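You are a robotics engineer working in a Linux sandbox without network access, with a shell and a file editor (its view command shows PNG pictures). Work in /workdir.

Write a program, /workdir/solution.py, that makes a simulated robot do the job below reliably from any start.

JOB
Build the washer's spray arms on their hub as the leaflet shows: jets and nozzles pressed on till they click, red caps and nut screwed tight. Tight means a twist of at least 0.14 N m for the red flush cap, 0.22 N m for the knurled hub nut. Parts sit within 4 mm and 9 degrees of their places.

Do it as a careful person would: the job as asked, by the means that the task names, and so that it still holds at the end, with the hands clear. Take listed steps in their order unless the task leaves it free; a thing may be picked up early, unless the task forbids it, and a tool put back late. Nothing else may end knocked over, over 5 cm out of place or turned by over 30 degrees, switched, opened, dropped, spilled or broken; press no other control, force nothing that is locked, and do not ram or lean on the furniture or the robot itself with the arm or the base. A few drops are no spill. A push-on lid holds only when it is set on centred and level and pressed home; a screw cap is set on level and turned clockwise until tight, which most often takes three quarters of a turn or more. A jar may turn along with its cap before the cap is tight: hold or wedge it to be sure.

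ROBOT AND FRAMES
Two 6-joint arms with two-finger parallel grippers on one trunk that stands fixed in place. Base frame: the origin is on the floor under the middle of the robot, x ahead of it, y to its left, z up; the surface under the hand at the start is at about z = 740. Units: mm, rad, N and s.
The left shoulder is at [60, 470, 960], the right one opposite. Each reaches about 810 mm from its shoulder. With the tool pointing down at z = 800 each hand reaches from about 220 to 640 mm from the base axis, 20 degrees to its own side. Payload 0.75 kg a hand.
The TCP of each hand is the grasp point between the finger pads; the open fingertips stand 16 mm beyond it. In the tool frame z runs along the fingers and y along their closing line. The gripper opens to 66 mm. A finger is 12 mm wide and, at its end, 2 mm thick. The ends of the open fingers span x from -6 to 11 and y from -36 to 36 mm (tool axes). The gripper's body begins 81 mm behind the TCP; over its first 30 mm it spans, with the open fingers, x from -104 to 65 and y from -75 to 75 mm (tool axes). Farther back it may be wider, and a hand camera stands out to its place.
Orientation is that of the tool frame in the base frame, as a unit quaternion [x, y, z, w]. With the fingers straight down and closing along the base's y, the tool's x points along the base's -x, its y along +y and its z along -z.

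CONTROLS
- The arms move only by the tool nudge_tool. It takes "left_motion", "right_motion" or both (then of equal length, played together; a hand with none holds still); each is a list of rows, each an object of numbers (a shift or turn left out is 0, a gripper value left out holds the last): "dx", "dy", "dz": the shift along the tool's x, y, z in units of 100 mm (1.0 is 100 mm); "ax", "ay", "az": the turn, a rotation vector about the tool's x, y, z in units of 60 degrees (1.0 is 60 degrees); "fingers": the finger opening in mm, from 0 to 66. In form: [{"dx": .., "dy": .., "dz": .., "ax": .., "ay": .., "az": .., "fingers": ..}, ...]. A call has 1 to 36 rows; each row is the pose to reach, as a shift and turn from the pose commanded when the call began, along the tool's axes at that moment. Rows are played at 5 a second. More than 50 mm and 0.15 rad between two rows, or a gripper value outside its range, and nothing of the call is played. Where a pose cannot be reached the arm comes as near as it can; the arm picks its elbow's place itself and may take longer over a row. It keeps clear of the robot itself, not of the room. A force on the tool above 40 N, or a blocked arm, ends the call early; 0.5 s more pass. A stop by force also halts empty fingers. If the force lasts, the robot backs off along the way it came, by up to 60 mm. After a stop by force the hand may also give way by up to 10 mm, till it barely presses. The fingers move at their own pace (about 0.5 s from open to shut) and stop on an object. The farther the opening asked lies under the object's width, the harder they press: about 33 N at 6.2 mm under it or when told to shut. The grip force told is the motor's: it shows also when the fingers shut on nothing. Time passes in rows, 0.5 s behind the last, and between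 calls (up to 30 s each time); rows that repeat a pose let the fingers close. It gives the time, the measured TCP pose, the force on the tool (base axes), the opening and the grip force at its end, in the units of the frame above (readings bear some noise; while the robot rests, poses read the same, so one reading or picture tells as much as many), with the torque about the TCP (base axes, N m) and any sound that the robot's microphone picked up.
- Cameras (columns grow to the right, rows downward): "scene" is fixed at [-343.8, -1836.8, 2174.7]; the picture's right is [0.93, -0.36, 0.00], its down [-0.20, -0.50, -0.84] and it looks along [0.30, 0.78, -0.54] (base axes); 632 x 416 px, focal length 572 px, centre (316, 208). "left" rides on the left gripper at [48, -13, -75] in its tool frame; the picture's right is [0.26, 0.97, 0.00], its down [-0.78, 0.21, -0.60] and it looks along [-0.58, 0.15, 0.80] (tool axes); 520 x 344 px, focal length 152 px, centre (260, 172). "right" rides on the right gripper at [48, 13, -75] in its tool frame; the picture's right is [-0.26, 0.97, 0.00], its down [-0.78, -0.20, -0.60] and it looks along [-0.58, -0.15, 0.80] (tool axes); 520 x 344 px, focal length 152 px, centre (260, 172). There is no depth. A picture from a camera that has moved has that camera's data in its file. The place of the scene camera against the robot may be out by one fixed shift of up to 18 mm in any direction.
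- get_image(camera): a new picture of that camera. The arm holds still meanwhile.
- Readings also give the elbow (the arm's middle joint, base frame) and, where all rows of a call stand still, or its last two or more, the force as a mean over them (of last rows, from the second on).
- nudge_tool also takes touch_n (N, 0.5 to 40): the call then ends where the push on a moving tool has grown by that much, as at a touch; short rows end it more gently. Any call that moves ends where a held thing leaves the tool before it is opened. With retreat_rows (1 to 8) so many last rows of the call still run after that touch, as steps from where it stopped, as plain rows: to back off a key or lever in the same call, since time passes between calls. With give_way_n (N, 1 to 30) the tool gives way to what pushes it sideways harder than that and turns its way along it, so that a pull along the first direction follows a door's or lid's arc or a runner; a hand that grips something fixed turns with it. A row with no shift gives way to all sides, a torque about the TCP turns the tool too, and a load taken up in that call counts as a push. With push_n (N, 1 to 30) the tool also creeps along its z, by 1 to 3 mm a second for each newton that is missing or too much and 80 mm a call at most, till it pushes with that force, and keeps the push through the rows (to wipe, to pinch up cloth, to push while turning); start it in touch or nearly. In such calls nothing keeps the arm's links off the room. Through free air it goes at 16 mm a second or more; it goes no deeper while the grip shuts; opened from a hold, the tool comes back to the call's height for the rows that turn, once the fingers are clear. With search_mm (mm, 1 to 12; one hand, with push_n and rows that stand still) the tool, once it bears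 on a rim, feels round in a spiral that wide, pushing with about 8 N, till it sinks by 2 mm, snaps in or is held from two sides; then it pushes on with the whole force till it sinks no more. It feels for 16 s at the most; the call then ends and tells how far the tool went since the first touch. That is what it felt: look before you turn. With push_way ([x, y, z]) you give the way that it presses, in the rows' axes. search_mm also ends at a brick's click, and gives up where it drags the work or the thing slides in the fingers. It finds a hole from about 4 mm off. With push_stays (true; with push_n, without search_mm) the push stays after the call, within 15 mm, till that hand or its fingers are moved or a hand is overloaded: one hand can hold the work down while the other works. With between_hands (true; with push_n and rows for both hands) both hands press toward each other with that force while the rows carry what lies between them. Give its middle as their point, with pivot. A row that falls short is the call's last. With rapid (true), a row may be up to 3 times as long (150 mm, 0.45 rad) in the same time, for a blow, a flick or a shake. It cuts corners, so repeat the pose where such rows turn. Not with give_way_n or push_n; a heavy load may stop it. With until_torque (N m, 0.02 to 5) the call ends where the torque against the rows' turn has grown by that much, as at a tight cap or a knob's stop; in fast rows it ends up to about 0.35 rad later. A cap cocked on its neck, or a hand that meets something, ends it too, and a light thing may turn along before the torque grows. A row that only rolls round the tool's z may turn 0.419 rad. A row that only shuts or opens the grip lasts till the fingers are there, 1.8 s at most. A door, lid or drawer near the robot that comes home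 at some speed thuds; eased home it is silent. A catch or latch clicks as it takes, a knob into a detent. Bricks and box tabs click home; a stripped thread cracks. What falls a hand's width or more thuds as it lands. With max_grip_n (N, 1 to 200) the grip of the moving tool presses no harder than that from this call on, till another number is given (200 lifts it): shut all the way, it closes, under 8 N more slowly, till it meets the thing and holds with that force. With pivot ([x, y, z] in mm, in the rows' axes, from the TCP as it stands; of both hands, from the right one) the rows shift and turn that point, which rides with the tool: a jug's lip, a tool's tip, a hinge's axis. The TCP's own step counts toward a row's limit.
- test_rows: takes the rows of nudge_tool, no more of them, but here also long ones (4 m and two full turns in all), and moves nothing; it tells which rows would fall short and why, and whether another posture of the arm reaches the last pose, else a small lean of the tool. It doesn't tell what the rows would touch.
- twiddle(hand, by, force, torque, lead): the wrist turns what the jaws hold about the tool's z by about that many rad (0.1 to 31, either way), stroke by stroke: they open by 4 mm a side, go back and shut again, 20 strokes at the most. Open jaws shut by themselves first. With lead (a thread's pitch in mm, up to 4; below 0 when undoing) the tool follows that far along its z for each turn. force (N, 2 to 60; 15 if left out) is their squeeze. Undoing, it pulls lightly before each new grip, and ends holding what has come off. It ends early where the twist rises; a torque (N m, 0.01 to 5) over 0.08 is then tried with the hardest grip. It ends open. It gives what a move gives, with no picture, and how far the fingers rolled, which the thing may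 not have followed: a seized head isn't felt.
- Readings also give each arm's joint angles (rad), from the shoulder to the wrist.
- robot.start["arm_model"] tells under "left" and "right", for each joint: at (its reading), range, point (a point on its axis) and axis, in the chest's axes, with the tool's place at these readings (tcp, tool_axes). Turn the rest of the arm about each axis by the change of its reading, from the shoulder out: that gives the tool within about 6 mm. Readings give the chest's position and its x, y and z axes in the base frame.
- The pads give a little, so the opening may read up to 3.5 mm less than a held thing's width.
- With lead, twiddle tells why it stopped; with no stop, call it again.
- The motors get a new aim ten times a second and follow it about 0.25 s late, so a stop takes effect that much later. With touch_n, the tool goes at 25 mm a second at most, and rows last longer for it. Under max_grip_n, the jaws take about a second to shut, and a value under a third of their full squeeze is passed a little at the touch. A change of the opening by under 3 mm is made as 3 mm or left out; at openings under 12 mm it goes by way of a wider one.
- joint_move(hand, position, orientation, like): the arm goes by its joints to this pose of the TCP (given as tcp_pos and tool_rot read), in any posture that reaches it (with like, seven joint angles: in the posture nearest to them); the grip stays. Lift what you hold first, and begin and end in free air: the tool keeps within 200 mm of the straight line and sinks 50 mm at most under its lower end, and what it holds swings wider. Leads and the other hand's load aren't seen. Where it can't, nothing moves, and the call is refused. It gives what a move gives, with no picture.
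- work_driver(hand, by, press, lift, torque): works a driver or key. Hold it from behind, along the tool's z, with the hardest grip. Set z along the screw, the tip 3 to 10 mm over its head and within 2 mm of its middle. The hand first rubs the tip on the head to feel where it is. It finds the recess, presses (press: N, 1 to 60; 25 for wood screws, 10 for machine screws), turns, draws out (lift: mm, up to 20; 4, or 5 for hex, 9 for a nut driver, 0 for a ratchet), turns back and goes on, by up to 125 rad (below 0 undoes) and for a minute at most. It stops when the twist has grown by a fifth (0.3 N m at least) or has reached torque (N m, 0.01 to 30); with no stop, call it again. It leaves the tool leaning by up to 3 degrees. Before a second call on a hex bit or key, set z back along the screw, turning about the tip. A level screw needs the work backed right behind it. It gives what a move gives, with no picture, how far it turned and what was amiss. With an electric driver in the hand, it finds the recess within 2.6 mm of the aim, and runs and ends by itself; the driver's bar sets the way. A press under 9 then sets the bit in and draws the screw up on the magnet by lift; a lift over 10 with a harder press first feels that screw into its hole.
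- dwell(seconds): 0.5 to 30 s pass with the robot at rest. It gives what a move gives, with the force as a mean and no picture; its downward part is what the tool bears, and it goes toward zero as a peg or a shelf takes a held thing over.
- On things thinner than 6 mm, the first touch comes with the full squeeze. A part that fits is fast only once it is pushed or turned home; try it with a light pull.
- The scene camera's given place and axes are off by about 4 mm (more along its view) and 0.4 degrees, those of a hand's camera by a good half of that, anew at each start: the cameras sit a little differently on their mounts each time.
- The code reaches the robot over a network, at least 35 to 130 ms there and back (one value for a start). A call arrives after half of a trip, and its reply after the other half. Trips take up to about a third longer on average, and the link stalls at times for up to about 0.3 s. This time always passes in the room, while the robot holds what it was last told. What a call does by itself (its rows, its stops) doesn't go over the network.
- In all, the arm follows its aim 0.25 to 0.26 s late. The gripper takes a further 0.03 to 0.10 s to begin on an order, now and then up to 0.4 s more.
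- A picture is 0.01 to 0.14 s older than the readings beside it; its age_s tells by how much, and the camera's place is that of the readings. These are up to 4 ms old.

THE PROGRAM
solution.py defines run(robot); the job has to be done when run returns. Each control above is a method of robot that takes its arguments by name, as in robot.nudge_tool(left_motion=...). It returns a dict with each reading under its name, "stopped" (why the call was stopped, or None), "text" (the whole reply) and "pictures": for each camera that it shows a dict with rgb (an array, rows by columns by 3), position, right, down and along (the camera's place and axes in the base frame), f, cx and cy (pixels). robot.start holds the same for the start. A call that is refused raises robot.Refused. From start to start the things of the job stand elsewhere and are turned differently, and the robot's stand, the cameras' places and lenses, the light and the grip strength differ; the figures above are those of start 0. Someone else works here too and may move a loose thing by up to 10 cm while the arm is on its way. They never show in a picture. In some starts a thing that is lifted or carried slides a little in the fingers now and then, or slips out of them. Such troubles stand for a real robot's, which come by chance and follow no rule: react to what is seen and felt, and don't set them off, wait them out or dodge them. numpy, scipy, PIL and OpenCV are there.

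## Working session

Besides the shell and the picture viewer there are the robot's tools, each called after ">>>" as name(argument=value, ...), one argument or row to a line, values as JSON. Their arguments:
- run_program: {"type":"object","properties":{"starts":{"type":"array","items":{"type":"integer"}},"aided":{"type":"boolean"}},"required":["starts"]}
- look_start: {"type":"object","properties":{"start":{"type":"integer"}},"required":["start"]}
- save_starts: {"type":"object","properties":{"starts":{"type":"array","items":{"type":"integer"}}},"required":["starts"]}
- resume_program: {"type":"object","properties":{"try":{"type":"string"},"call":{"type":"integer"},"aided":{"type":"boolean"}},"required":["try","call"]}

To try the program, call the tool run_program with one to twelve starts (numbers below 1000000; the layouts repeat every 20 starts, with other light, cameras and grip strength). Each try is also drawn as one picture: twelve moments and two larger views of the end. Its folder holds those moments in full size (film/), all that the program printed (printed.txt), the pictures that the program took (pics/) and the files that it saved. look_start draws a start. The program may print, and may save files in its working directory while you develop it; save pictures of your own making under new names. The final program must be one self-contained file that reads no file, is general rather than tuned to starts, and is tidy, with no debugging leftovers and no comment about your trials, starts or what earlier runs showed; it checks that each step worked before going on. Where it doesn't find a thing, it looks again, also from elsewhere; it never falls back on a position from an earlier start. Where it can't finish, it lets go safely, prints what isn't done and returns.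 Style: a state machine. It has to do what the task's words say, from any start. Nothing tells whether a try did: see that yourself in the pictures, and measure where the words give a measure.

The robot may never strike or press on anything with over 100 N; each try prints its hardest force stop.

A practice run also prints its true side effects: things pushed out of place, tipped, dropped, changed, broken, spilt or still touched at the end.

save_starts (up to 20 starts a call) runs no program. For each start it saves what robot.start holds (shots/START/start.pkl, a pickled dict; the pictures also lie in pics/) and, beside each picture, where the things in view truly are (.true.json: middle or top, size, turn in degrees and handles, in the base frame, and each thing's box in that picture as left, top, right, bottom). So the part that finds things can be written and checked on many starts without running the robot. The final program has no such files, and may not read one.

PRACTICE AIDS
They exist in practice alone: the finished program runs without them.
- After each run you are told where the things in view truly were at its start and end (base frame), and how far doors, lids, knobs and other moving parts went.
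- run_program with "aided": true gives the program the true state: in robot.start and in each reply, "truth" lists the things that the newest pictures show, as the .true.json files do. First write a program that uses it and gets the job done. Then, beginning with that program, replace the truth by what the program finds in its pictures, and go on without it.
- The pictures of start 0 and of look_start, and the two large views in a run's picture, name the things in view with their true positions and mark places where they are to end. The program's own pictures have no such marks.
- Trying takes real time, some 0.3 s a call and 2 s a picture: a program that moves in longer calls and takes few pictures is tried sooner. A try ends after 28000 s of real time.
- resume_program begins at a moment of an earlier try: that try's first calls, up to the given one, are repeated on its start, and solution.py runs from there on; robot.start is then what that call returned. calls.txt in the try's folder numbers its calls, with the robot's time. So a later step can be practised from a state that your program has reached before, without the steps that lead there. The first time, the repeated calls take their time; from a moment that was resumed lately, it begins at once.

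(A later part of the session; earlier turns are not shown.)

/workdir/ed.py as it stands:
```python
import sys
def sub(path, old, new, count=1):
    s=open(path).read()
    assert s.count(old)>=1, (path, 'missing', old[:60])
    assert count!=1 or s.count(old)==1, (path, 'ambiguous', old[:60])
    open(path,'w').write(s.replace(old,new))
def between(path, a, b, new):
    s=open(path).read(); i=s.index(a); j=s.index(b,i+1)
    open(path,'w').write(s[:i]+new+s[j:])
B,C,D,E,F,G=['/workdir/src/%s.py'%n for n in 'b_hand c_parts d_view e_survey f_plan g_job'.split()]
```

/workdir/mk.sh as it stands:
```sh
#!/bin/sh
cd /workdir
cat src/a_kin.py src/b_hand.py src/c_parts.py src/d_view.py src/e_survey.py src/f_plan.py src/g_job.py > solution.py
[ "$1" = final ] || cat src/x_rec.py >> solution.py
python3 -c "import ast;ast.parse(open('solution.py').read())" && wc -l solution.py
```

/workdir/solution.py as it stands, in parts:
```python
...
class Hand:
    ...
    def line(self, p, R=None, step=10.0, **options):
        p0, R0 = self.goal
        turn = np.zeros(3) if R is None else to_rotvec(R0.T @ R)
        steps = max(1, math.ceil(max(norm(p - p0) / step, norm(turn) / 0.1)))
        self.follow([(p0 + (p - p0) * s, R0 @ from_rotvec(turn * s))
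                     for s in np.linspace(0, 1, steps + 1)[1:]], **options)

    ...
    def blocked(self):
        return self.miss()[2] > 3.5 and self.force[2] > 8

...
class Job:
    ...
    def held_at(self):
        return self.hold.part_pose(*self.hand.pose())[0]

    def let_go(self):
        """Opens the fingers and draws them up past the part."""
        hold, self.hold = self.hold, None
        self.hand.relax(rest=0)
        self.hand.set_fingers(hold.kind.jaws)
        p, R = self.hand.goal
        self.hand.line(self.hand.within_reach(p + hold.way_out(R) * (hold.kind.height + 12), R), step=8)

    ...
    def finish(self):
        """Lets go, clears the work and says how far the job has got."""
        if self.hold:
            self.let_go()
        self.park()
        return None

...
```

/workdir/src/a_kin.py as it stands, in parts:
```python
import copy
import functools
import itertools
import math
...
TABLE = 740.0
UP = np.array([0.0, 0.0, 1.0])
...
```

```bash
cd /workdir && cat src/c_parts.py src/f_plan.py
```

```text
# ---------------------------------------------------------------- the parts (mm)

def circle(radius, x=0.0, y=0.0):
    a = np.linspace(0, 2 * math.pi, max(24, int(5 * radius)), endpoint=False)
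    return np.c_[x + radius * np.cos(a), y + radius * np.sin(a)]


def outline(quarter):
    """Closed anticlockwise line, a point each mm, from its first quarter."""
    quarter = np.array(quarter, float)
    half = np.vstack([quarter, quarter[::-1] * [-1, 1]])
    corners = np.vstack([half, -half, half[:1]])
    run = np.r_[0, np.cumsum(np.linalg.norm(np.diff(corners, axis=0), axis=1))]
    at = np.arange(0, run[-1] - 0.5, 1.0)
    return np.c_[np.interp(at, run, corners[:, 0]), np.interp(at, run, corners[:, 1])]


def lathe(profile, x=0.0, z=0.0):
    return np.vstack([np.c_[c, np.full(len(c), z + h)] for r, h in profile for c in [circle(r, x)]])


# How the inside of an edge differs from its outside, as weights of red, green and blue.
DARK, BLUISH, BRASS, ANY = (-0.33, -0.33, -0.33), (-2.0, 0.0, 1.8), (1.2, 0.5, -1.2), None
BLUE, RED, YELLOW, GREEN = (-1.0, 0.0, 0.6), (0.6, -1.0, 0.0), (0.45, 0.3, -1.0), (-0.7, 0.6, -0.3)


class Body:
    """A convex piece, seen by its silhouette."""

    def __init__(self, points, colour):
        self.points, self.colour, self.x = points, colour, round(points[:, 0].mean())

    def edges(self, view, p, R):
        points = self.points @ R.T + p
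        pixels, depth = view.project(points)
        if depth.min() < 15:
            return np.zeros((0, 3)), np.zeros((0, 2))
        ring = cv2.convexHull(pixels.astype("f4"), returnPoints=False)[:, 0]
        ring = np.r_[ring, ring[0]]
        run = np.r_[0, np.cumsum(np.linalg.norm(np.diff(pixels[ring], axis=0), axis=1))]
        at = np.arange(1.0, run[-1], 2.0)
        side = np.searchsorted(run, at) - 1
        along = (pixels[ring[side + 1]] - pixels[ring[side]]) / np.diff(run)[side, None]
        return np.array([np.interp(at, run, c) for c in points[ring].T]).T, along[:, ::-1] * [1, -1]


class Wall:
    """An upright wall along a line: its foot shows where it faces the camera, else its top."""

    def __init__(self, line, foot, top, colour, near_only=False):
        self.line, self.foot, self.top, self.colour = line, foot, top, colour
        self.near_only, self.x = near_only, round(line[:, 0].mean())
        along = np.roll(line, -1, 0) - np.roll(line, 1, 0)
        self.along = np.c_[along / np.linalg.norm(along, axis=1)[:, None], np.zeros(len(line))]
        self.outward = np.cross(self.along, UP)

    def edges(self, view, p, R):
        eye = R.T @ (view.position - p)
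        facing = ((eye[:2] - self.line) * self.outward[:, :2]).sum(1) > 0
        points = np.c_[self.line, np.where(facing, self.foot, self.top)] @ R.T + p
        pixels, depth = view.project(points)
        along = view.project(points + self.along @ R.T)[0] - pixels
        length = np.linalg.norm(along, axis=1) + 1e-6
        spaced = np.diff(np.cumsum(length.clip(0, 2.5)) // 2.5, prepend=0) > 0
        keep = spaced & (depth > 15) & (eye[2] > np.where(facing, self.foot, self.top) + 3) & (facing | (not self.near_only))
        return points[keep], (along[:, ::-1] * [-1, 1] / length[:, None])[keep]


class Face(Wall):
    """A circle on a round part's top, or with z at 0 on its underside; it shows when turned to the camera."""

    def __init__(self, radius, z, colour=DARK):
        super().__init__(circle(radius), z, z, colour)

    def edges(self, view, p, R):
        return super().edges(view, p, R if self.top else R @ rot_x(math.pi))


class Slab(Wall):
    """A wall round a flat piece that may be seen from above, from below or edge on."""

    def edges(self, view, p, R):
        sides = Wall.edges(self, view, p, R), Wall.edges(self, view, p + R[:, 2] * self.top, R @ rot_x(math.pi))
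        return tuple(map(np.vstack, zip(*sides)))


class Kind:
    """What is known of one sort of part. Its frame is at the middle of its underside.
    pieces are what the cameras see of it upright, and all_round what they see of it whichever way up it is;
    blocks, as (x, half length, half width, rounding, top), are the room it takes."""

    def __init__(self, name, length, width, height, pieces, blocks=None, grip_height=5.0, colour=None, all_round=()):
        self.name, self.length, self.width, self.height = name, length, width, height
        self.pieces, self.grip_height, self.colour, self.all_round = pieces, grip_height, colour, all_round
        self.blocks = np.array(blocks or [(0, 0, 0, width / 2, height)], float)
        self.long = length > width
        self.jaws = min(66.0, width + 16.0)
        rim = pieces[0].line[::10] if self.long else circle(width / 2)[::int(width / 4)]
        self.underside = np.c_[rim, np.zeros(len(rim))]
        self.hull = np.vstack([self.underside, self.underside + UP * self.blocks[0, 4]])

    def middle_height(self, quarters):
        """How high its middle is over the bench when it has toppled by so many quarter turns."""
        return (self.width if quarters % 2 else self.height) / 2

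    def drawn_as(self, pieces):
        drawn = copy.copy(self)
        drawn.pieces = pieces
        return drawn

    def fitted_with(self, seats):
        """The looks of an arm that carries the parts of some seats in place of their pegs."""
        return self.drawn_as([piece for piece in self.pieces if piece.x not in [seat.offset for seat in seats]] + [
            Body(seat.kind.pieces[0].points + [seat.offset, 0, seat.height], seat.kind.colour) for seat in seats])


def coloured(name, profile, colour, faces=(), grip_height=5.0):
    width, body = 2 * max(r for r, _ in profile), Body(lathe(profile), colour)
    return Kind(name, width, width, profile[-1][1], [body], None, grip_height, colour, [body, *faces])


WASH_LINE = outline([(172, 0), (172, 7), (167, 14), (158, 17), (38, 20), (16, 26), (0, 26)])
RINSE_LINE = outline([(146, 0), (146, 4), (140, 9.5), (34, 10.5), (12, 21), (0, 21)])
JET_PEGS, CAP_STUDS, NOZZLE_PEGS = (50, -50, 95, -95), (153, -153), (130, 90, 50, -50, -90, -130)
SHAFT_TOP, STUD_TOP = 115.0, 129.0

HUB = Kind("hub", 110, 110, STUD_TOP, [Wall(outline([(55, 0), (55, 55), (0, 55)]), 0, 6, DARK)],
           [(0, 55, 55, 0, 11), (0, 0, 0, 27, 30), (0, 6, 9, 0, SHAFT_TOP), (0, 0, 0, 4, STUD_TOP)])
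JET = coloured("blue jet", [(9.4, 0), (9.4, 12), (7.3, 15.5), (3.5, 18)], BLUE)
NOZZLE = coloured("yellow nozzle", [(7.8, 0), (7.8, 11.5), (4, 17)], YELLOW, [Face(2, 16.5)])
CAP = coloured("red cap", [(13.4, 0), (13.4, 14.5), (12.4, 16)], RED)
SPACER = coloured("green spacer", [(17, 0), (17, 26)], GREEN, grip_height=8)
RING = Kind("white ring", 40, 40, 9, [Wall(circle(20), 0, 9, ANY), Wall(circle(11.5), 9, 9, ANY)], None, 2)
NUT = Kind("hub nut", 36, 36, 17,
           [Wall(circle(17.5), 3.5, 17, ANY), Wall(circle(17.5), 17, 17, ANY, near_only=True),
            *[Wall(circle(radius), 16.4, 16.4, DARK) for radius in (4.4, 4.5, 4.6)]],
           all_round=[Body(lathe([(15.5, 0), (17.5, 3.5), (17.5, 17)]), ANY), Face(17.5, 17, ANY), Face(15, 0, ANY),
                      Face(4.5, 16.4), Face(4.5, 0)])
WASH_ARM = Kind("wash arm", 344, 52, 33,
                [Wall(WASH_LINE, 0, 24, BLUISH), Wall(outline([(9.8, 0), (9.8, 6.8), (0, 6.8)]), 24, 24, ANY),
                 *[Wall(circle(2.5, x), 33, 33, DARK) for x in JET_PEGS]],
                [(0, 154, 0, 19, 24), (0, 14, 0, 26, 24), *[(x, 0, 0, 5.5, 33) for x in JET_PEGS + CAP_STUDS]], 6,
                all_round=[Slab(WASH_LINE, 0, 24, BLUISH),
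                           *[Body(lathe([(5.5, 24), (5.5, 33)], x), ANY) for x in JET_PEGS + CAP_STUDS]])
BRASS_PEGS = [Body(lathe([(4, 16), (4, 23), (3, 24)], x), BRASS) for x in NOZZLE_PEGS]
RINSE_ARM = Kind("rinse arm", 292, 42, 24, [Wall(RINSE_LINE, 0, 16, DARK), *BRASS_PEGS],
                 [(0, 136, 0, 10.5, 16), (0, 6, 0, 21, 16), *[(x, 0, 0, 4, 24) for x in NOZZLE_PEGS]], 3,
                 all_round=[Slab(RINSE_LINE, 0, 16, DARK), *BRASS_PEGS])


class Thing:
    """One part, and where it is thought to be."""

    def __init__(self, kind, p, yaw=0.0):
        self.kind, self.p, self.R = kind, np.array(p, float), rot_z(yaw)
        self.match = 0.0

    @property
    def yaw(self):
        return math.atan2(self.R[1, 0], self.R[0, 0])

    @property
    def lean(self):
        return norm(self.R[:2, 2])

    @property
    def footing(self):
        """The place on the bench under its middle."""
        return np.r_[self.at([0, 0, self.kind.height / 2])[:2], TABLE]

    def at(self, points):
        return np.asarray(points, float) @ self.R.T + self.p

    def blocks(self):
        """Rows of x, y, the cosine and sine of the turn, half length, half width, rounding and top."""
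        own, way = self.kind.blocks, np.array([math.cos(self.yaw), math.sin(self.yaw)])
        return np.c_[self.p[:2] + own[:, :1] * way, np.tile(way, (len(own), 1)), own[:, 1:4], self.p[2] + own[:, 4]]


def gaps(points, blocks):
    """Level and upright distances from each point to each block, negative inside."""
    dx, dy = points[:, :1] - blocks[:, 0], points[:, 1:2] - blocks[:, 1]
    along = np.maximum(abs(dx * blocks[:, 2] + dy * blocks[:, 3]) - blocks[:, 4], 0)
    across = np.maximum(abs(dy * blocks[:, 2] - dx * blocks[:, 3]) - blocks[:, 5], 0)
    return np.hypot(along, across) - blocks[:, 6], points[:, 2:] - blocks[:, 7]


def blocks_of(things):
    return np.vstack([thing.blocks() for thing in things] + [[(1e4, 0, 1, 0, 0, 0, 0, 0)]])


def room_around(thing, others):
    """The level distance from a thing to the nearest of some others."""
    return gaps(thing.at(np.vstack([thing.kind.underside, [0, 0, 0]])), blocks_of(others))[0].min()


# ---------------------------------------------------------------- choosing grips

STRETCHED = rad(52)     # the tilt of the farthest reach, at which a part is taken by the fingers' very ends
TILTS = [rad(t) for t in (0, 12, 24, 35, 44, 50, 55)] + [STRETCHED]
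SWINGS = [rad(s) for s in (0, 15, -15, 30, -30, 45, -45, 60, -60, 80, -80, 100, -100, 125, -125, 150, -150)]
FINGERTIP = np.array([3.8, 0.0, 12.8])


def grid(xs, ys, zs):
    return np.array(list(itertools.product(xs, ys, zs)), float)


def finger_points():
    """Points on one finger; y counts from its inner face."""
    sections = []
    for z in (16, 10, 3, -5, -14, -24, -35, -47, -60):
        back, front, outer = (np.interp(-z, (-16, 0, 20, 38, 62), sizes) for sizes in (
            (-1, -6, -14, -28, -28), (8.6, 11, 16, 28, 28), (2.5, 9.5, 18, 27, 30)))
        sections.append(grid(np.linspace(back, front, 3 if z > -10 else 5), np.linspace(0, outer, 2 if z > -10 else 3), [z]))
    return np.vstack(sections)


FINGER = finger_points()
GRIPPER = np.vstack([
    grid((-20, -7, 7, 20), np.linspace(-76, 76, 13), [-73]), grid((-20, 20), np.linspace(-76, 76, 13), [-96]),
    *[grid([x], (-24, -12, 0, 12, 24), [z]) for x, z in ((33, -85), (45, -75), (55, -69), (66, -79), (52, -92))],
    grid(np.linspace(-115, -35, 6), (-30, -15, 0, 15, 30), [-95]),
    grid([25], (-35, -18, 0, 18, 35), np.linspace(-110, -240, 9))])


@functools.lru_cache(maxsize=None)
def hand_points(opening):
    finger = FINGER + [0, opening / 2, 0]
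    return np.vstack([finger, finger * [1, -1, 1], GRIPPER])


def clearance(points, blocks):
    """How far points stay from blocks, room overhead counting threefold."""
    level, upright = gaps(points, blocks)
    return np.hypot(np.maximum(level, 0), 3 * np.maximum(upright, 0)).min(initial=99)


class Hold:
    """How a part sits in a hand: its place and its axes in the tool frame."""
    slack = 1.5         # mm by which the shut fingers may stay wider than the part

    def __init__(self, hand, kind, tilt):
        self.hand, self.kind, self.tilt = hand, kind, tilt
        R = tool_axes(0, tilt)
        lowest = 16 * math.cos(tilt) + max(8.6 * math.sin(tilt), -math.sin(tilt))
        self.p, self.R = R.T @ [(R @ PAD)[0] + 4 * (tilt == STRETCHED), 0, -kind.grip_height - lowest], R.T
        self.room = clearance((GRIPPER - self.p) @ self.R, Thing(kind, np.zeros(3)).blocks())
        self.taken, self.seen, self.strained = (self.p, self.R), True, False

    def tool_pose(self, p, heading):
        """Where the tool is when the part stands upright at p."""
        R = rot_z(heading) @ self.R.T
        return p - R @ self.p, R

    def part_pose(self, p, R):
        return p + R @ self.p, R @ self.R

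    def way_out(self, R):
        """The way in which the opened fingers leave the part."""
        return UP

    def sound(self):
        """Whether the part is still held as it was meant to be."""
        tips = (np.array([(8.6, 0, 16), (-1, 0, 16)]) - self.p) @ self.R
        turned = norm(to_rotvec(tool_axes(0, self.tilt) @ self.R))
        return self.seen and turned < 0.17 and 1 < tips[:, 2].min() < self.kind.grip_height + 4.5

    def cost(self, p, heading, blocks, lift):
        """How awkward it is to have the part at p, coming straight down from lift above it."""
        tcp, R = self.tool_pose(p, heading)
        low = self.hand.angles(tcp, R)
        high = low if low is None else self.hand.angles(tcp + UP * lift, R, low[3])
        least_bend = 0.52 if p[2] < TABLE + 5 else 0.68
        if high is None or min(low[2], high[2]) < least_bend or low[4] * high[4] < 0 or min(abs(low[4]), abs(high[4])) < 0.2:
            return math.inf
        room = min(self.room, clearance(hand_points(self.kind.jaws) @ R.T + tcp, blocks))
        if room < 3:
            return math.inf
        looking = self.hand.angles(tcp + UP * (lift + 50), R, high[3])
        wrist_flips = looking is not None and (looking[4] * np.sign(low[4]) < 0.15 or abs(looking[3]) > 1.5)
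        return (5 * wrist_flips + (max(0, 16 - room) / 5) ** 2 + (wrap(heading - self.hand.azimuth(p)) / 1.2) ** 2
                + (max(0, 0.95 - high[2], high[2] - 2.45) / 0.18) ** 2 + (max(0, 0.5 - abs(low[4])) / 0.25) ** 2
                + (max(0, low[1] - 1.18) / 0.015) ** 2 + (low[3] / 1.5) ** 2 + (self.tilt / 0.7) ** 2 + 12 * (self.tilt == STRETCHED))

    def best_heading(self, place, blocks, lift=30.0, sweep=0.0):
        """Cost and heading of the best way to have the part at a place, and to turn it clockwise by sweep."""
        blocks = blocks[gaps(place.p[None], blocks)[0][0] < 260]
        azimuth = self.hand.azimuth(place.p)
        headings = (place.yaw, place.yaw + math.pi) if self.kind.long else [azimuth + swing for swing in SWINGS]
        best = math.inf, azimuth
        for heading in headings:
            cost = 0.0
            for turned in np.linspace(0, sweep, math.ceil(sweep / 0.4) + 1):
                cost = max(cost, self.cost(place.p, heading - turned, blocks, lift))
                if cost >= best[0]:
                    break
            best = min(best, (cost, heading))
        return best


class Pinch(Hold):
    """A hold on the very middle of a round part that has toppled by so many quarter turns toward the heading."""

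    def __init__(self, hand, kind, tilt, quarters):
        super().__init__(hand, kind, tilt)
        self.p = FINGERTIP - self.R[:, 2] * kind.middle_height(quarters)
        self.quarters, self.seen = quarters, False


class Askew(Hold):
    """A hold across so wide a piece of an arm, with the hand turned by lean and the fingertips at point,
    both in the frame of the arm's place on the bench."""
    slack = 10.0

    def __init__(self, hand, kind, tilt, width, lean, point):
        super().__init__(hand, copy.copy(kind), tilt)
        self.kind.width, self.kind.jaws = width, min(width + 22, 66)
        self.R, self.seen = self.R @ lean.T, False
        self.p = FINGERTIP - self.R @ point

    def way_out(self, R):
        return -R[:, 2]


def quarter_turn(hand, kind, quarters):
    """The holds in which a toppled part is taken and then left a quarter turn nearer to upright."""
    first, last = (rad(50), rad(-40)) if quarters < 0 else (rad(-40), rad(50))
    return Pinch(hand, kind, first, quarters), Pinch(hand, kind, last, quarters - np.sign(quarters))


class Move(NamedTuple):
    """One way to take a part from where it is to a place."""
    cost: float
    hold: Hold = None
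    pick_heading: float = 0.0
    place: Thing = None
    place_heading: float = 0.0


def cheapest(moves):
    return min(moves, key=lambda move: move.cost, default=Move(math.inf))


class Options:
    """For each hand and tilt, the best way to have a part at one place."""

    def __init__(self, hands, place, blocks, lift=30.0, sweep=0.0):
        self.place, self.ways = place, {}
        for hand in hands:
            if norm((place.p - shoulder(hand.side))[:2]) < 790:
                for tilt in TILTS:
                    self.ways[hand, tilt] = Hold(hand, place.kind, tilt).best_heading(place, blocks, lift, sweep)

    def cost(self):
        return min((cost for cost, _ in self.ways.values()), default=math.inf)

    def move_to(self, goal):
        return cheapest(Move(cost + goal.ways[key][0], Hold(key[0], self.place.kind, key[1]), heading,
                             goal.place, goal.ways[key][1]) for key, (cost, heading) in self.ways.items() if key in goal.ways)


def plan_righting(hand, kind, toppled, places, blocks):
    """A hand's ways to bring a toppled part to one of some places: a quarter turn nearer to upright, or as it lies,
    so that it can be turned from there. Yields the hold to take it in, and the move with the hold to leave it in."""
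    def round_about(p):
        return [hand.azimuth(p) + swing for swing in SWINGS]

    spot, top = toppled.footing, toppled.R[:, 2]
    for sign in (1, -1):
        quarters = sign * (2 if top[2] < -0.7 else 1)
        headings = round_about(spot) if top[2] < -0.7 else [math.atan2(sign * top[1], sign * top[0])]
        for take, leave in [quarter_turn(hand, kind, quarters)] + [[Pinch(hand, kind, tilt, quarters)] * 2 for tilt in TILTS[::2]]:
            cost, heading = min((take.cost(spot, heading, blocks, 30), heading) for heading in headings)
            holds = [leave, quarter_turn(hand, kind, leave.quarters)[0]] if leave.quarters else [leave]
            if cost < math.inf:
                yield take, cheapest(
                    Move(cost + 30 * abs(leave.quarters) + sum(hold.cost(place.p, there, blocks, 30) for hold in holds),
                         leave, heading, place, there) for place in places for there in round_about(place.p))


def plan_levelling(hand, kind, lying, places, blocks):
    """A hand's ways to lay an arm flat at one of some places, yielded as by plan_righting. One that is about upright is
    taken by its sides; any other by the faces of its upper edge, and left leaning so far that it sinks onto its underside."""
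    thick = kind.pieces[0].top
    for half_turn, tilt in itertools.product((0, math.pi), TILTS[:5]):
        axes = lying.R @ rot_z(half_turn)
        roll, pitch, heading = Rotation.from_matrix(axes).as_euler("xyz")
        side = np.sign(roll) * (abs(roll) > rad(50))
        width, lean = (thick, -side * rad(40)) if side else (kind.width, 0.0)
        point = np.array([0, side * (kind.width / 2 - 13), thick / 2 + 1])
        height = (rot_x(side * math.pi / 2 + lean) @ (point + [0, side * kind.width / 2, 0]))[2]
        take = Askew(hand, kind, tilt, width, rot_y(pitch) @ rot_x(np.clip(roll - side * math.pi / 2, -0.75, 0.75)),
                     rot_z(-heading) @ (lying.p + axes @ point - lying.footing))
        leave = Askew(hand, kind, tilt, width, rot_x(lean), UP * height)
        cost = take.cost(lying.footing, heading, blocks, 30)
        if cost < math.inf:
            yield take, cheapest(Move(cost + there - place.match / 5, leave, heading, place, there_heading)
                                 for place in places for there, there_heading in [leave.best_heading(place, blocks)])
```

```bash
cd /workdir && cat src/d_view.py; cat src/x_rec.py
```

```text
# ---------------------------------------------------------------- pictures

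# A finger in the tool frame, y counted from its inner face: convex lumps, and edges with the span used.
FINGER_LUMPS = ([(8.6, 2.4, 16), (8.6, 0, 16), (-1, 0, 16), (21, 28, -44), (21, 0, -44), (-26, 5, -55), (-26, 28, -55)],
                [(x, y, z) for x, z in ((19, -38), (26, -45), (29, -52), (24, -62), (-20, -62)) for y in (0, 26)])
FINGER_EDGES = (((8.6, 2.45, 16), (15.94, 18.15, -20), 0.1, 0.8), ((6, 0, 16), (-0.88, 0, 16), 0.25, 0.75),
                ((-0.88, 0, 16), (-21.17, 5.64, -40), 0.05, 0.8))
EDGE_SHRINK = 0.3       # pixels by which a light ground eats into a darker thing


class Camera:
    """The camera on a hand."""

    def __init__(self, hand):
        self.hand = hand
        picture = hand.robot.start["pictures"][hand.name]
        p, R = forward(hand.side, hand.q)
        self.mount, self.mount_axes = R.T @ (picture["position"] - p), R.T @ self.axes(picture)
        self.mount_error = np.zeros(3)
        self.white = np.full(3, 140.0)

    @staticmethod
    def axes(picture):
        left, _, right = np.linalg.svd(np.array([picture[k] for k in ("right", "down", "along")], float).T)
        return left @ right

    def shoot(self):
        return View(self, self.hand.robot.get_image(camera=self.hand.name)["pictures"][self.hand.name])

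    def learn_white(self, views):
        """Takes the table's colour as neutral."""
        xs, ys = np.arange(320, 660, 8.0), np.arange(-400, 400, 8.0)
        colours = np.vstack([image[seen > 0] for view in views for image, seen in [view.ground(TABLE, xs, ys)]])
        colours = colours[colours.max(1) * self.white.max() < 245]
        self.white = self.white * np.median(colours / (colours[:, 1:2] + 0.01), 0) * np.median(colours[:, 1])

    def learn_mount(self, views):
        """Finds from the fingers' edges how the camera truly sits against them."""
        for reach in (12, 8, 5, 3, 2):
            rows, misses = [], []
            for view in views:
                view.place()
                for sign, (a, b, begin, end) in itertools.product((1, -1), FINGER_EDGES):
                    points = view.on_finger(np.linspace(a, b, 2), sign)
                    ends, inside = view.project(points)[0], view.project(view.on_finger([(0, 3, -5)], sign))[0][0]
                    normal = (ends[1] - ends[0])[::-1] * [1, -1] / norm(ends[1] - ends[0])
                    normal *= np.sign(normal @ (ends[0] - inside))
                    count = max(3, int(norm(ends[1] - ends[0]) * (end - begin) / 4))
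                    points = points[0] + np.linspace(begin, end, count)[:, None] * (points[1] - points[0])
                    normals = np.tile(normal, (count, 1))
                    offset, contrast = view.strongest(points, normals, DARK, reach)
                    rows.append((-view.gradient(points, normals) @ view.tool[1])[contrast > 0.12])
                    misses.append(offset[contrast > 0.12])
            J, miss = np.vstack(rows), np.concatenate(misses)
            step = np.zeros(3)
            for _ in range(8):
                weight = 1 / (1 + ((miss - J @ step) / (reach / 4)) ** 2)
                step = np.linalg.solve(J.T @ (J * weight[:, None]) + np.eye(3), J.T @ (weight * miss))
            self.mount_error += step


class View:
    """One picture, with the place that it was taken from."""

    def __init__(self, camera, picture):
        self.camera, self.hand, self.opening = camera, camera.hand, camera.hand.opening
        R = camera.axes(picture) @ camera.mount_axes.T
        self.q = fit_angles(self.hand.side, self.hand.q, picture["position"] - R @ camera.mount, R, 300)
        self.focal, self.centre = float(picture["f"]), np.array([picture["cx"], picture["cy"]], float)
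        self.rgb = cv2.GaussianBlur(picture["rgb"].astype("f4"), (0, 0), 0.6)
        self.wobble = np.zeros(6)
        self.place()
        self.mask_fingers()

    def place(self):
        """Puts the camera where the arm's known errors and this picture's own wobble say."""
        self.tool = p, R = self.hand.pose(self.q)
        R = R @ from_rotvec(self.hand.errors[15:])
        self.position = p + R @ (self.camera.mount + self.camera.mount_error) + self.wobble[:3]
        self.axes = from_rotvec(self.wobble[3:]) @ R @ self.camera.mount_axes

    def by_errors(self):
        """How the camera shifts and turns with each of the arm's errors."""
        side, (p, R), foot = self.hand.side, self.tool, shoulder(self.hand.side)
        bent = self.q + joint_errors(side, self.q, self.hand.errors)
        joints = jacobian(side, bent, self.position - self.hand.errors[10:13])
        flat = np.eye(3)[:2]
        return np.hstack([joints, joints[:, 1:5] * gravity_torque(side, self.q)[1:5], np.eye(6)[:, :3],
                          np.hstack([np.cross(flat, self.position - foot), flat]).T,
                          np.hstack([np.cross(R.T, self.position - p), R.T]).T])

    def on_finger(self, points, sign):
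        points = (np.array(points, float) + [0, self.opening / 2, 0]) * [1, sign, 1]
        return points @ self.tool[1].T + self.tool[0]

    def mask_fingers(self):
        self.hidden = np.zeros(self.rgb.shape[:2], "u1")
        self.hidden[int(self.centre[1] + 0.5 * self.focal):] = 1
        for sign, lump in itertools.product((1, -1), FINGER_LUMPS):
            self.mask(self.on_finger(lump, sign))
        self.hidden[:2] = self.hidden[:, :2] = self.hidden[:, -2:] = 1

    def mask(self, points):
        hull = cv2.convexHull(self.project(points)[0].astype("i4"))
        cv2.fillConvexPoly(self.hidden, hull, 1)
        cv2.polylines(self.hidden, [hull], True, 1, 7)

    def project(self, points):
        local = (points - self.position) @ self.axes
        return local[..., :2] / np.maximum(local[..., 2:], 1.0) * self.focal + self.centre, local[..., 2]

    def at_height(self, pixel, z):
        ray = self.axes @ np.r_[(pixel - self.centre) / self.focal, 1]
        return self.position + ray * (z - self.position[2]) / min(ray[2], -1e-3)

    def shows(self, points):
        pixels, depth = self.project(points)
        column, row = np.clip(pixels, 0, np.array(self.hidden.shape[::-1]) - 1).astype(int).T
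        return (self.hidden[row, column].T == 0) & (depth > 15)

    def sample(self, pixels):
        pixels = (pixels - 0.5).astype("f4")
        colours = cv2.remap(self.rgb, pixels[..., 0], pixels[..., 1], cv2.INTER_LINEAR, borderMode=cv2.BORDER_REPLICATE)
        return colours / self.camera.white.astype("f4")

    def ground(self, z, xs, ys):
        """The picture laid flat on a level plane (rows along y), and its pixels per mm there."""
        points = np.stack(np.broadcast_arrays(xs[None], ys[:, None], z), -1)
        pixels, depth = self.project(points)
        sharpness = self.focal * np.sqrt(max(self.position[2] - z, 0) / np.maximum(depth, 15) ** 3)
        steep = self.position[2] - z > 0.4 * np.linalg.norm(points - self.position, axis=-1)
        return self.sample(pixels), sharpness * steep * self.shows(points)

    def gradient(self, points, normals):
        """Pixels that edge points move along their normals for each mm of shift."""
        local = (points - self.position) @ self.axes
        sideways = -(normals * local[:, :2]).sum(1) / local[:, 2]
        return np.c_[normals, sideways] * self.focal / local[:, 2:] @ self.axes.T

    def contrasts(self, points, normals, colour, reach):
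        """Contrast across each edge point, at offsets of half a pixel out to reach."""
        steps = np.arange(-math.ceil(2 * reach) - 3, math.ceil(2 * reach) + 4) / 2
        across = self.project(points)[0][:, None] + steps[:, None] * normals[:, None]
        along = normals[:, None, ::-1] * [1, -1]
        profile = (self.sample(across - along) + self.sample(across) + self.sample(across + along)) / 3
        change = profile[:, :-4] - profile[:, 4:]
        if colour is ANY:
            return steps[2:-2], np.linalg.norm(change, axis=2) / 1.7
        return steps[2:-2] + EDGE_SHRINK, change @ np.array(colour, "f4")

    def strongest(self, points, normals, colour, reach):
        """Offset and contrast of the likeliest edge near each edge point."""
        steps, contrast = self.contrasts(points, normals, colour, reach)
        before, middle, after = contrast[:, :-2], contrast[:, 1:-1], contrast[:, 2:]
        peaks = np.where((middle >= before) & (middle >= after), middle, 0)
        best = np.arange(len(points)), np.argmax(peaks * np.exp(-0.5 * (steps[1:-1] / reach) ** 2), 1)
        bend = np.minimum(before - 2 * middle + after, -1e-6)[best]
        return steps[1:-1][best[1]] + np.clip(0.25 * (before - after)[best] / bend, -0.5, 0.5), peaks[best]

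    def edges(self, thing):
        """The visible edge points of a thing, piece by piece."""
        for piece in thing.kind.pieces:
            points, normals = piece.edges(self, thing.p, thing.R)
            visible = self.shows(points) & (np.linalg.norm(points - self.position, axis=1) < 480)
            if visible.sum() >= 3:
                yield points[visible], normals[visible], piece.colour

    def spots(self, kind, z):
        """Middles of the patches that have a part's colour and size, at its height over z."""
        r, g, b = (self.rgb / self.camera.white.astype("f4")).transpose(2, 0, 1)
        total = r + g + b + 0.2
        coloured_as = {JET: (b - r > 0.16 * total) & (b > 1.25 * g), CAP: (r - g > 0.22 * total) & (g < 1.5 * b + 0.1),
                       NOZZLE: (g - b > 0.14 * total) & (r - g < 0.2 * total) & (r > 0.95 * g),
                       SPACER: (g - r > 0.12 * total) & (g > 1.15 * b)}[kind]
        _, _, sizes, middles = cv2.connectedComponentsWithStats(coloured_as.astype("u1"))
        found = []
        for size, middle in zip(sizes[1:], middles[1:]):
            p = self.at_height(middle + 0.5, z + kind.height / 2) - UP * kind.height / 2
            if size[4] < 10 or norm(p - self.position) > 520 or self.position[2] - z < 0.25 * norm(p - self.position):
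                continue
            points = kind.pieces[0].points + p
            area = cv2.contourArea(cv2.convexHull(self.project(points)[0].astype("f4")))
            if 0.5 * area < size[4] < 1.6 * area and self.shows(points).mean() > 0.85:
                found.append(p)
        return found


# ---------------------------------------------------------------- fitting shapes to pictures

ERROR_SPREAD = np.r_[[0.012] * 3, [0.035] * 3, 0.001, 0.001, 0.006, 0.006, [5.0] * 3, [0.004] * 2, [0.004] * 3]
FAINTEST_EDGE = 0.05
EDGE_SWELL = 0.3        # pixels by which all of a thing's edges may look too far in or out


def spread(level, height, yaw=1e-5, tilt=1e-5):
    """Covariance of a shift (mm) and a turn (rad)."""
    return np.diag(np.array([level, level, height, tilt, tilt, yaw]) ** 2.0)


WOBBLE = spread(0.5, 0.5, 0.003, 0.003)


def adjust(views, things, reaches, doubts, wobbles=None, hands=()):
    """Moves things, and corrects the hands given, till the drawn edges lie on the seen ones.
    doubts and wobbles are the prior covariances of the things and of the views."""
    priors = [np.diag(ERROR_SPREAD ** 2)] * len(hands) + list(doubts) + list(wobbles or [WOBBLE] * len(views))
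    information = block_diag(*map(np.linalg.inv, priors))
    ends = np.cumsum([len(prior) for prior in priors])
    slot = dict(zip([*hands, *things, *views], np.split(np.arange(ends[-1]), ends[:-1])))
    x = np.concatenate([hand.errors for hand in hands] + [np.zeros(6 * len(things))] + [v.wobble for v in views])
    for reach in reaches:
        blocks, tally = [], {thing: np.zeros(2) for thing in things}
        for view in views:
            view.place()
            by_errors = view.by_errors() if view.hand in hands else None
            for thing in things:
                pieces = [(points, normals, *view.strongest(points, normals, colour, reach))
                          for points, normals, colour in view.edges(thing)]
                if not pieces:
                    continue
                points, normals, offset, contrast = map(np.concatenate, zip(*pieces))
                tally[thing] += ((contrast > FAINTEST_EDGE) & (abs(offset) < 1.2)).sum(), len(offset)
                g = view.gradient(points, normals)
                by_view = -np.hstack([g, np.cross(points - view.position, g)])
                J, columns = [g, np.cross(points - thing.p, g), by_view], [slot[thing], slot[view]]
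                if by_errors is not None:
                    J, columns = J + [by_view @ by_errors], columns + [slot[view.hand]]
                weight = (contrast > FAINTEST_EDGE) / (0.5 ** 2 + (0.05 / (contrast + 1e-6)) ** 2)
                blocks.append((np.hstack(J), np.concatenate(columns), offset, weight))
        step = np.zeros(len(x))
        for scale in (reach, reach / 2, reach / 3):
            H, b = information.copy(), -information @ x
            for J, columns, offset, weight in blocks:
                weight = weight / (1 + ((offset - J @ step[columns]) / scale) ** 2) ** 2
                weighted = J.T * weight
                weighted -= np.outer(weighted.sum(1), weight) / (weight.sum() + EDGE_SWELL ** -2)
                H[np.ix_(columns, columns)] += weighted @ J
                b[columns] += weighted @ offset
            step = np.linalg.solve(H, b)
        x += step
        for hand in hands:
            hand.errors = x[slot[hand]]
        for thing in things:
            thing.p, thing.R = thing.p + step[slot[thing][:3]], from_rotvec(step[slot[thing][3:]]) @ thing.R
            thing.match = tally[thing][0] / max(tally[thing][1], 12)
        for view in views:
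            view.wobble = x[slot[view]]
            view.place()


def snap(views, thing, distance, turn=0.0):
    """Shifts and turns a thing to where its edges have most contrast, trying all of a small range."""
    shifts = np.linspace(-distance, distance, 2 * min(int(distance / 0.7), 12) + 1)
    turns = np.linspace(-turn, turn, 2 * min(int(turn / 0.006), 16) + 1)
    tries = np.array(list(itertools.product(shifts, shifts, turns)))
    score = -0.2 * np.linalg.norm(tries / [distance, distance, turn + 1e-9], axis=1)
    for view in views:
        for points, normals, colour in view.edges(thing):
            g = view.gradient(points, normals)
            offsets = np.c_[g[:, :2], np.cross(points - thing.p, g)[:, 2]] @ tries.T
            steps, contrast = view.contrasts(points, normals, colour, min(abs(offsets).max() + 1, 60))
            index = np.clip(np.round((offsets - steps[0]) * 2).astype(int), 0, len(steps) - 1)
            score += np.take_along_axis(np.tanh(contrast / 0.2), index, 1).sum(0)
    x, y, yaw = tries[np.argmax(score)]
    thing.p, thing.R = thing.p + [x, y, 0], rot_z(yaw) @ thing.R


# ---- development only
import pickle, time, traceback, copy
np.set_printoptions(precision=2, suppress=True, linewidth=170)
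LOG = []
class Recorder:
    def __init__(s, robot):
        s.r = robot; s.start = robot.start; s.Refused = robot.Refused; LOG.append(('start', {}, robot.start))
    def __getattr__(s, name):
        def call(**kw):
            try: rep = getattr(s.r, name)(**kw)
            except s.r.Refused as e:
                LOG.append((name, kw, str(e))); raise
            keep = dict(rep)
            if name == 'get_image':
                keep['pictures'] = {k: dict(v, rgb=cv2.imencode('.jpg', v['rgb'], [cv2.IMWRITE_JPEG_QUALITY, 97, cv2.IMWRITE_JPEG_SAMPLING_FACTOR, cv2.IMWRITE_JPEG_SAMPLING_FACTOR_444])[1]) for k, v in rep['pictures'].items()}
            else: keep['pictures'] = {}
            keep['text'] = keep['text'][-400:] if keep.get('stopped') or keep.get('heard') else ''
            LOG.append((name, kw, keep)); return rep
        return call
NOTES = []
def note(tag, **kw): NOTES.append((len(LOG) - 1, tag, kw))
def _th(t): return None if t is None else (t.kind.name, t.p.copy(), t.R.copy(), t.match)
def _snap(J):
    return dict(hand=J.hand.name, seat=J.seats.index(J.seat), part=_th(J.part), place=_th(getattr(J, 'place', None)), hub=_th(J.hub),
                hold=J.hold and (J.hold.p.copy(), J.hold.R.copy(), J.hold.tilt), pose=J.hand.pose(), goal=J.hand.goal,
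                loose=[_th(t) for t in J.loose], mounted=[_th(t) for t in J.mounted()],
                move=J.move and J.move.hold and (J.move.cost, J.move.hold.hand.name, J.move.hold.tilt, J.move.pick_heading, _th(J.move.place), J.move.place_heading),
                cal={h.name: (h.errors.copy(), J.cameras[h].mount_error.copy(), J.cameras[h].white.copy(), h.forth.copy(), h.back.copy()) for h in J.hands})
def _wrap(name):
    f = getattr(Job, name)
    @functools.wraps(f)
    def g(J, *a, **k):
        note('>' + name, args=[x for x in a if isinstance(x, (int, float))], **_snap(J))
        try: r = f(J, *a, **k)
        except Exception as e:
            note('!' + name, error=repr(e), **_snap(J)); raise
        note('<' + name, result=((r[1], r[0] and r[0].lean, r[0] and r[0].p) if name == 'standing' else None), **_snap(J)); return r
    setattr(Job, name, g)
for _n in list(vars(Job)):
    if callable(vars(Job)[_n]) and not isinstance(vars(Job)[_n], staticmethod) and _n not in ('__init__', 'run', 'carrier', 'straight_place', 'mounted', 'obstacles', 'held_at', 'shoot', 'free_places', 'go', 'use', 'carry', 'shortfall', 'on_peg', 'holds_on', 'clicked', 'report', 'measure'): _wrap(_n)
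_adjust = adjust
def adjust(views, things, *a, **k):
    before = [_th(t) for t in things]; _adjust(views, things, *a, **k)
    if len(views) < 6: note('adjust', before=before, after=[_th(t) for t in things], views=[(v.index, v.position.copy(), v.axes.copy(), v.wobble.copy()) for v in views])
_vinit = View.__init__
def _vi(v, *a):
    v.index = len(LOG) - 1; _vinit(v, *a)
View.__init__ = _vi
_drive = Hand.drive
def _dr(h, path, *a, **k):
    try: _drive(h, path, *a, **k)
    finally: note('drive', hand=h.name, goal=h.goal, pose=h.pose(), push=k.get('push'), force=h.force, torque=h.torque, opening=h.opening, heard=h.heard[-60:])
Hand.drive = _dr
_run = run
def run(robot):
    try: _run(Recorder(robot))
    finally: pickle.dump((LOG, NOTES), open('log.pkl', 'wb'))
```

```bash
cd /workdir && cat > /tmp/e1.py <<'EOF'
from ed import *
sub(G, '''        """Lets go, clears the work and says how far the job has got."""
        if self.hold:
            self.let_go()
''', '''        """Lowers what is still held till it rests on something, lets go and takes the hand clear."""
        if self.hold:
            for _ in range(int(self.held_at()[2] - TABLE) // 6):
                if not self.hand.blocked():
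                    self.hand.line(self.hand.goal[0] - UP * 6, step=3, free=False)
            self.let_go()
''')
sub('src/a_kin.py', '''import copy
import functools
''', '''"""Builds the washer's spray arms on their hub, in the leaflet's order.

The hand cameras survey the bench, which also calibrates the soft arms. A state machine (Job) then takes each part
to its seat, slides, presses or screws it home, and checks it. Units are mm, rad and N, in the base frame.
"""
import copy
import functools
''')
EOF
PYTHONPATH=.:$PYTHONPATH python3 /tmp/e1.py; ./mk.sh; awk 'length>140' solution.py | wc -l; python3 -m pyflakes solution.py 2>&1 | head; rm -rf old/src_056; cp -r src old/src_056
```

```text
2168 solution.py
6
python3.13: No module named pyflakes
```

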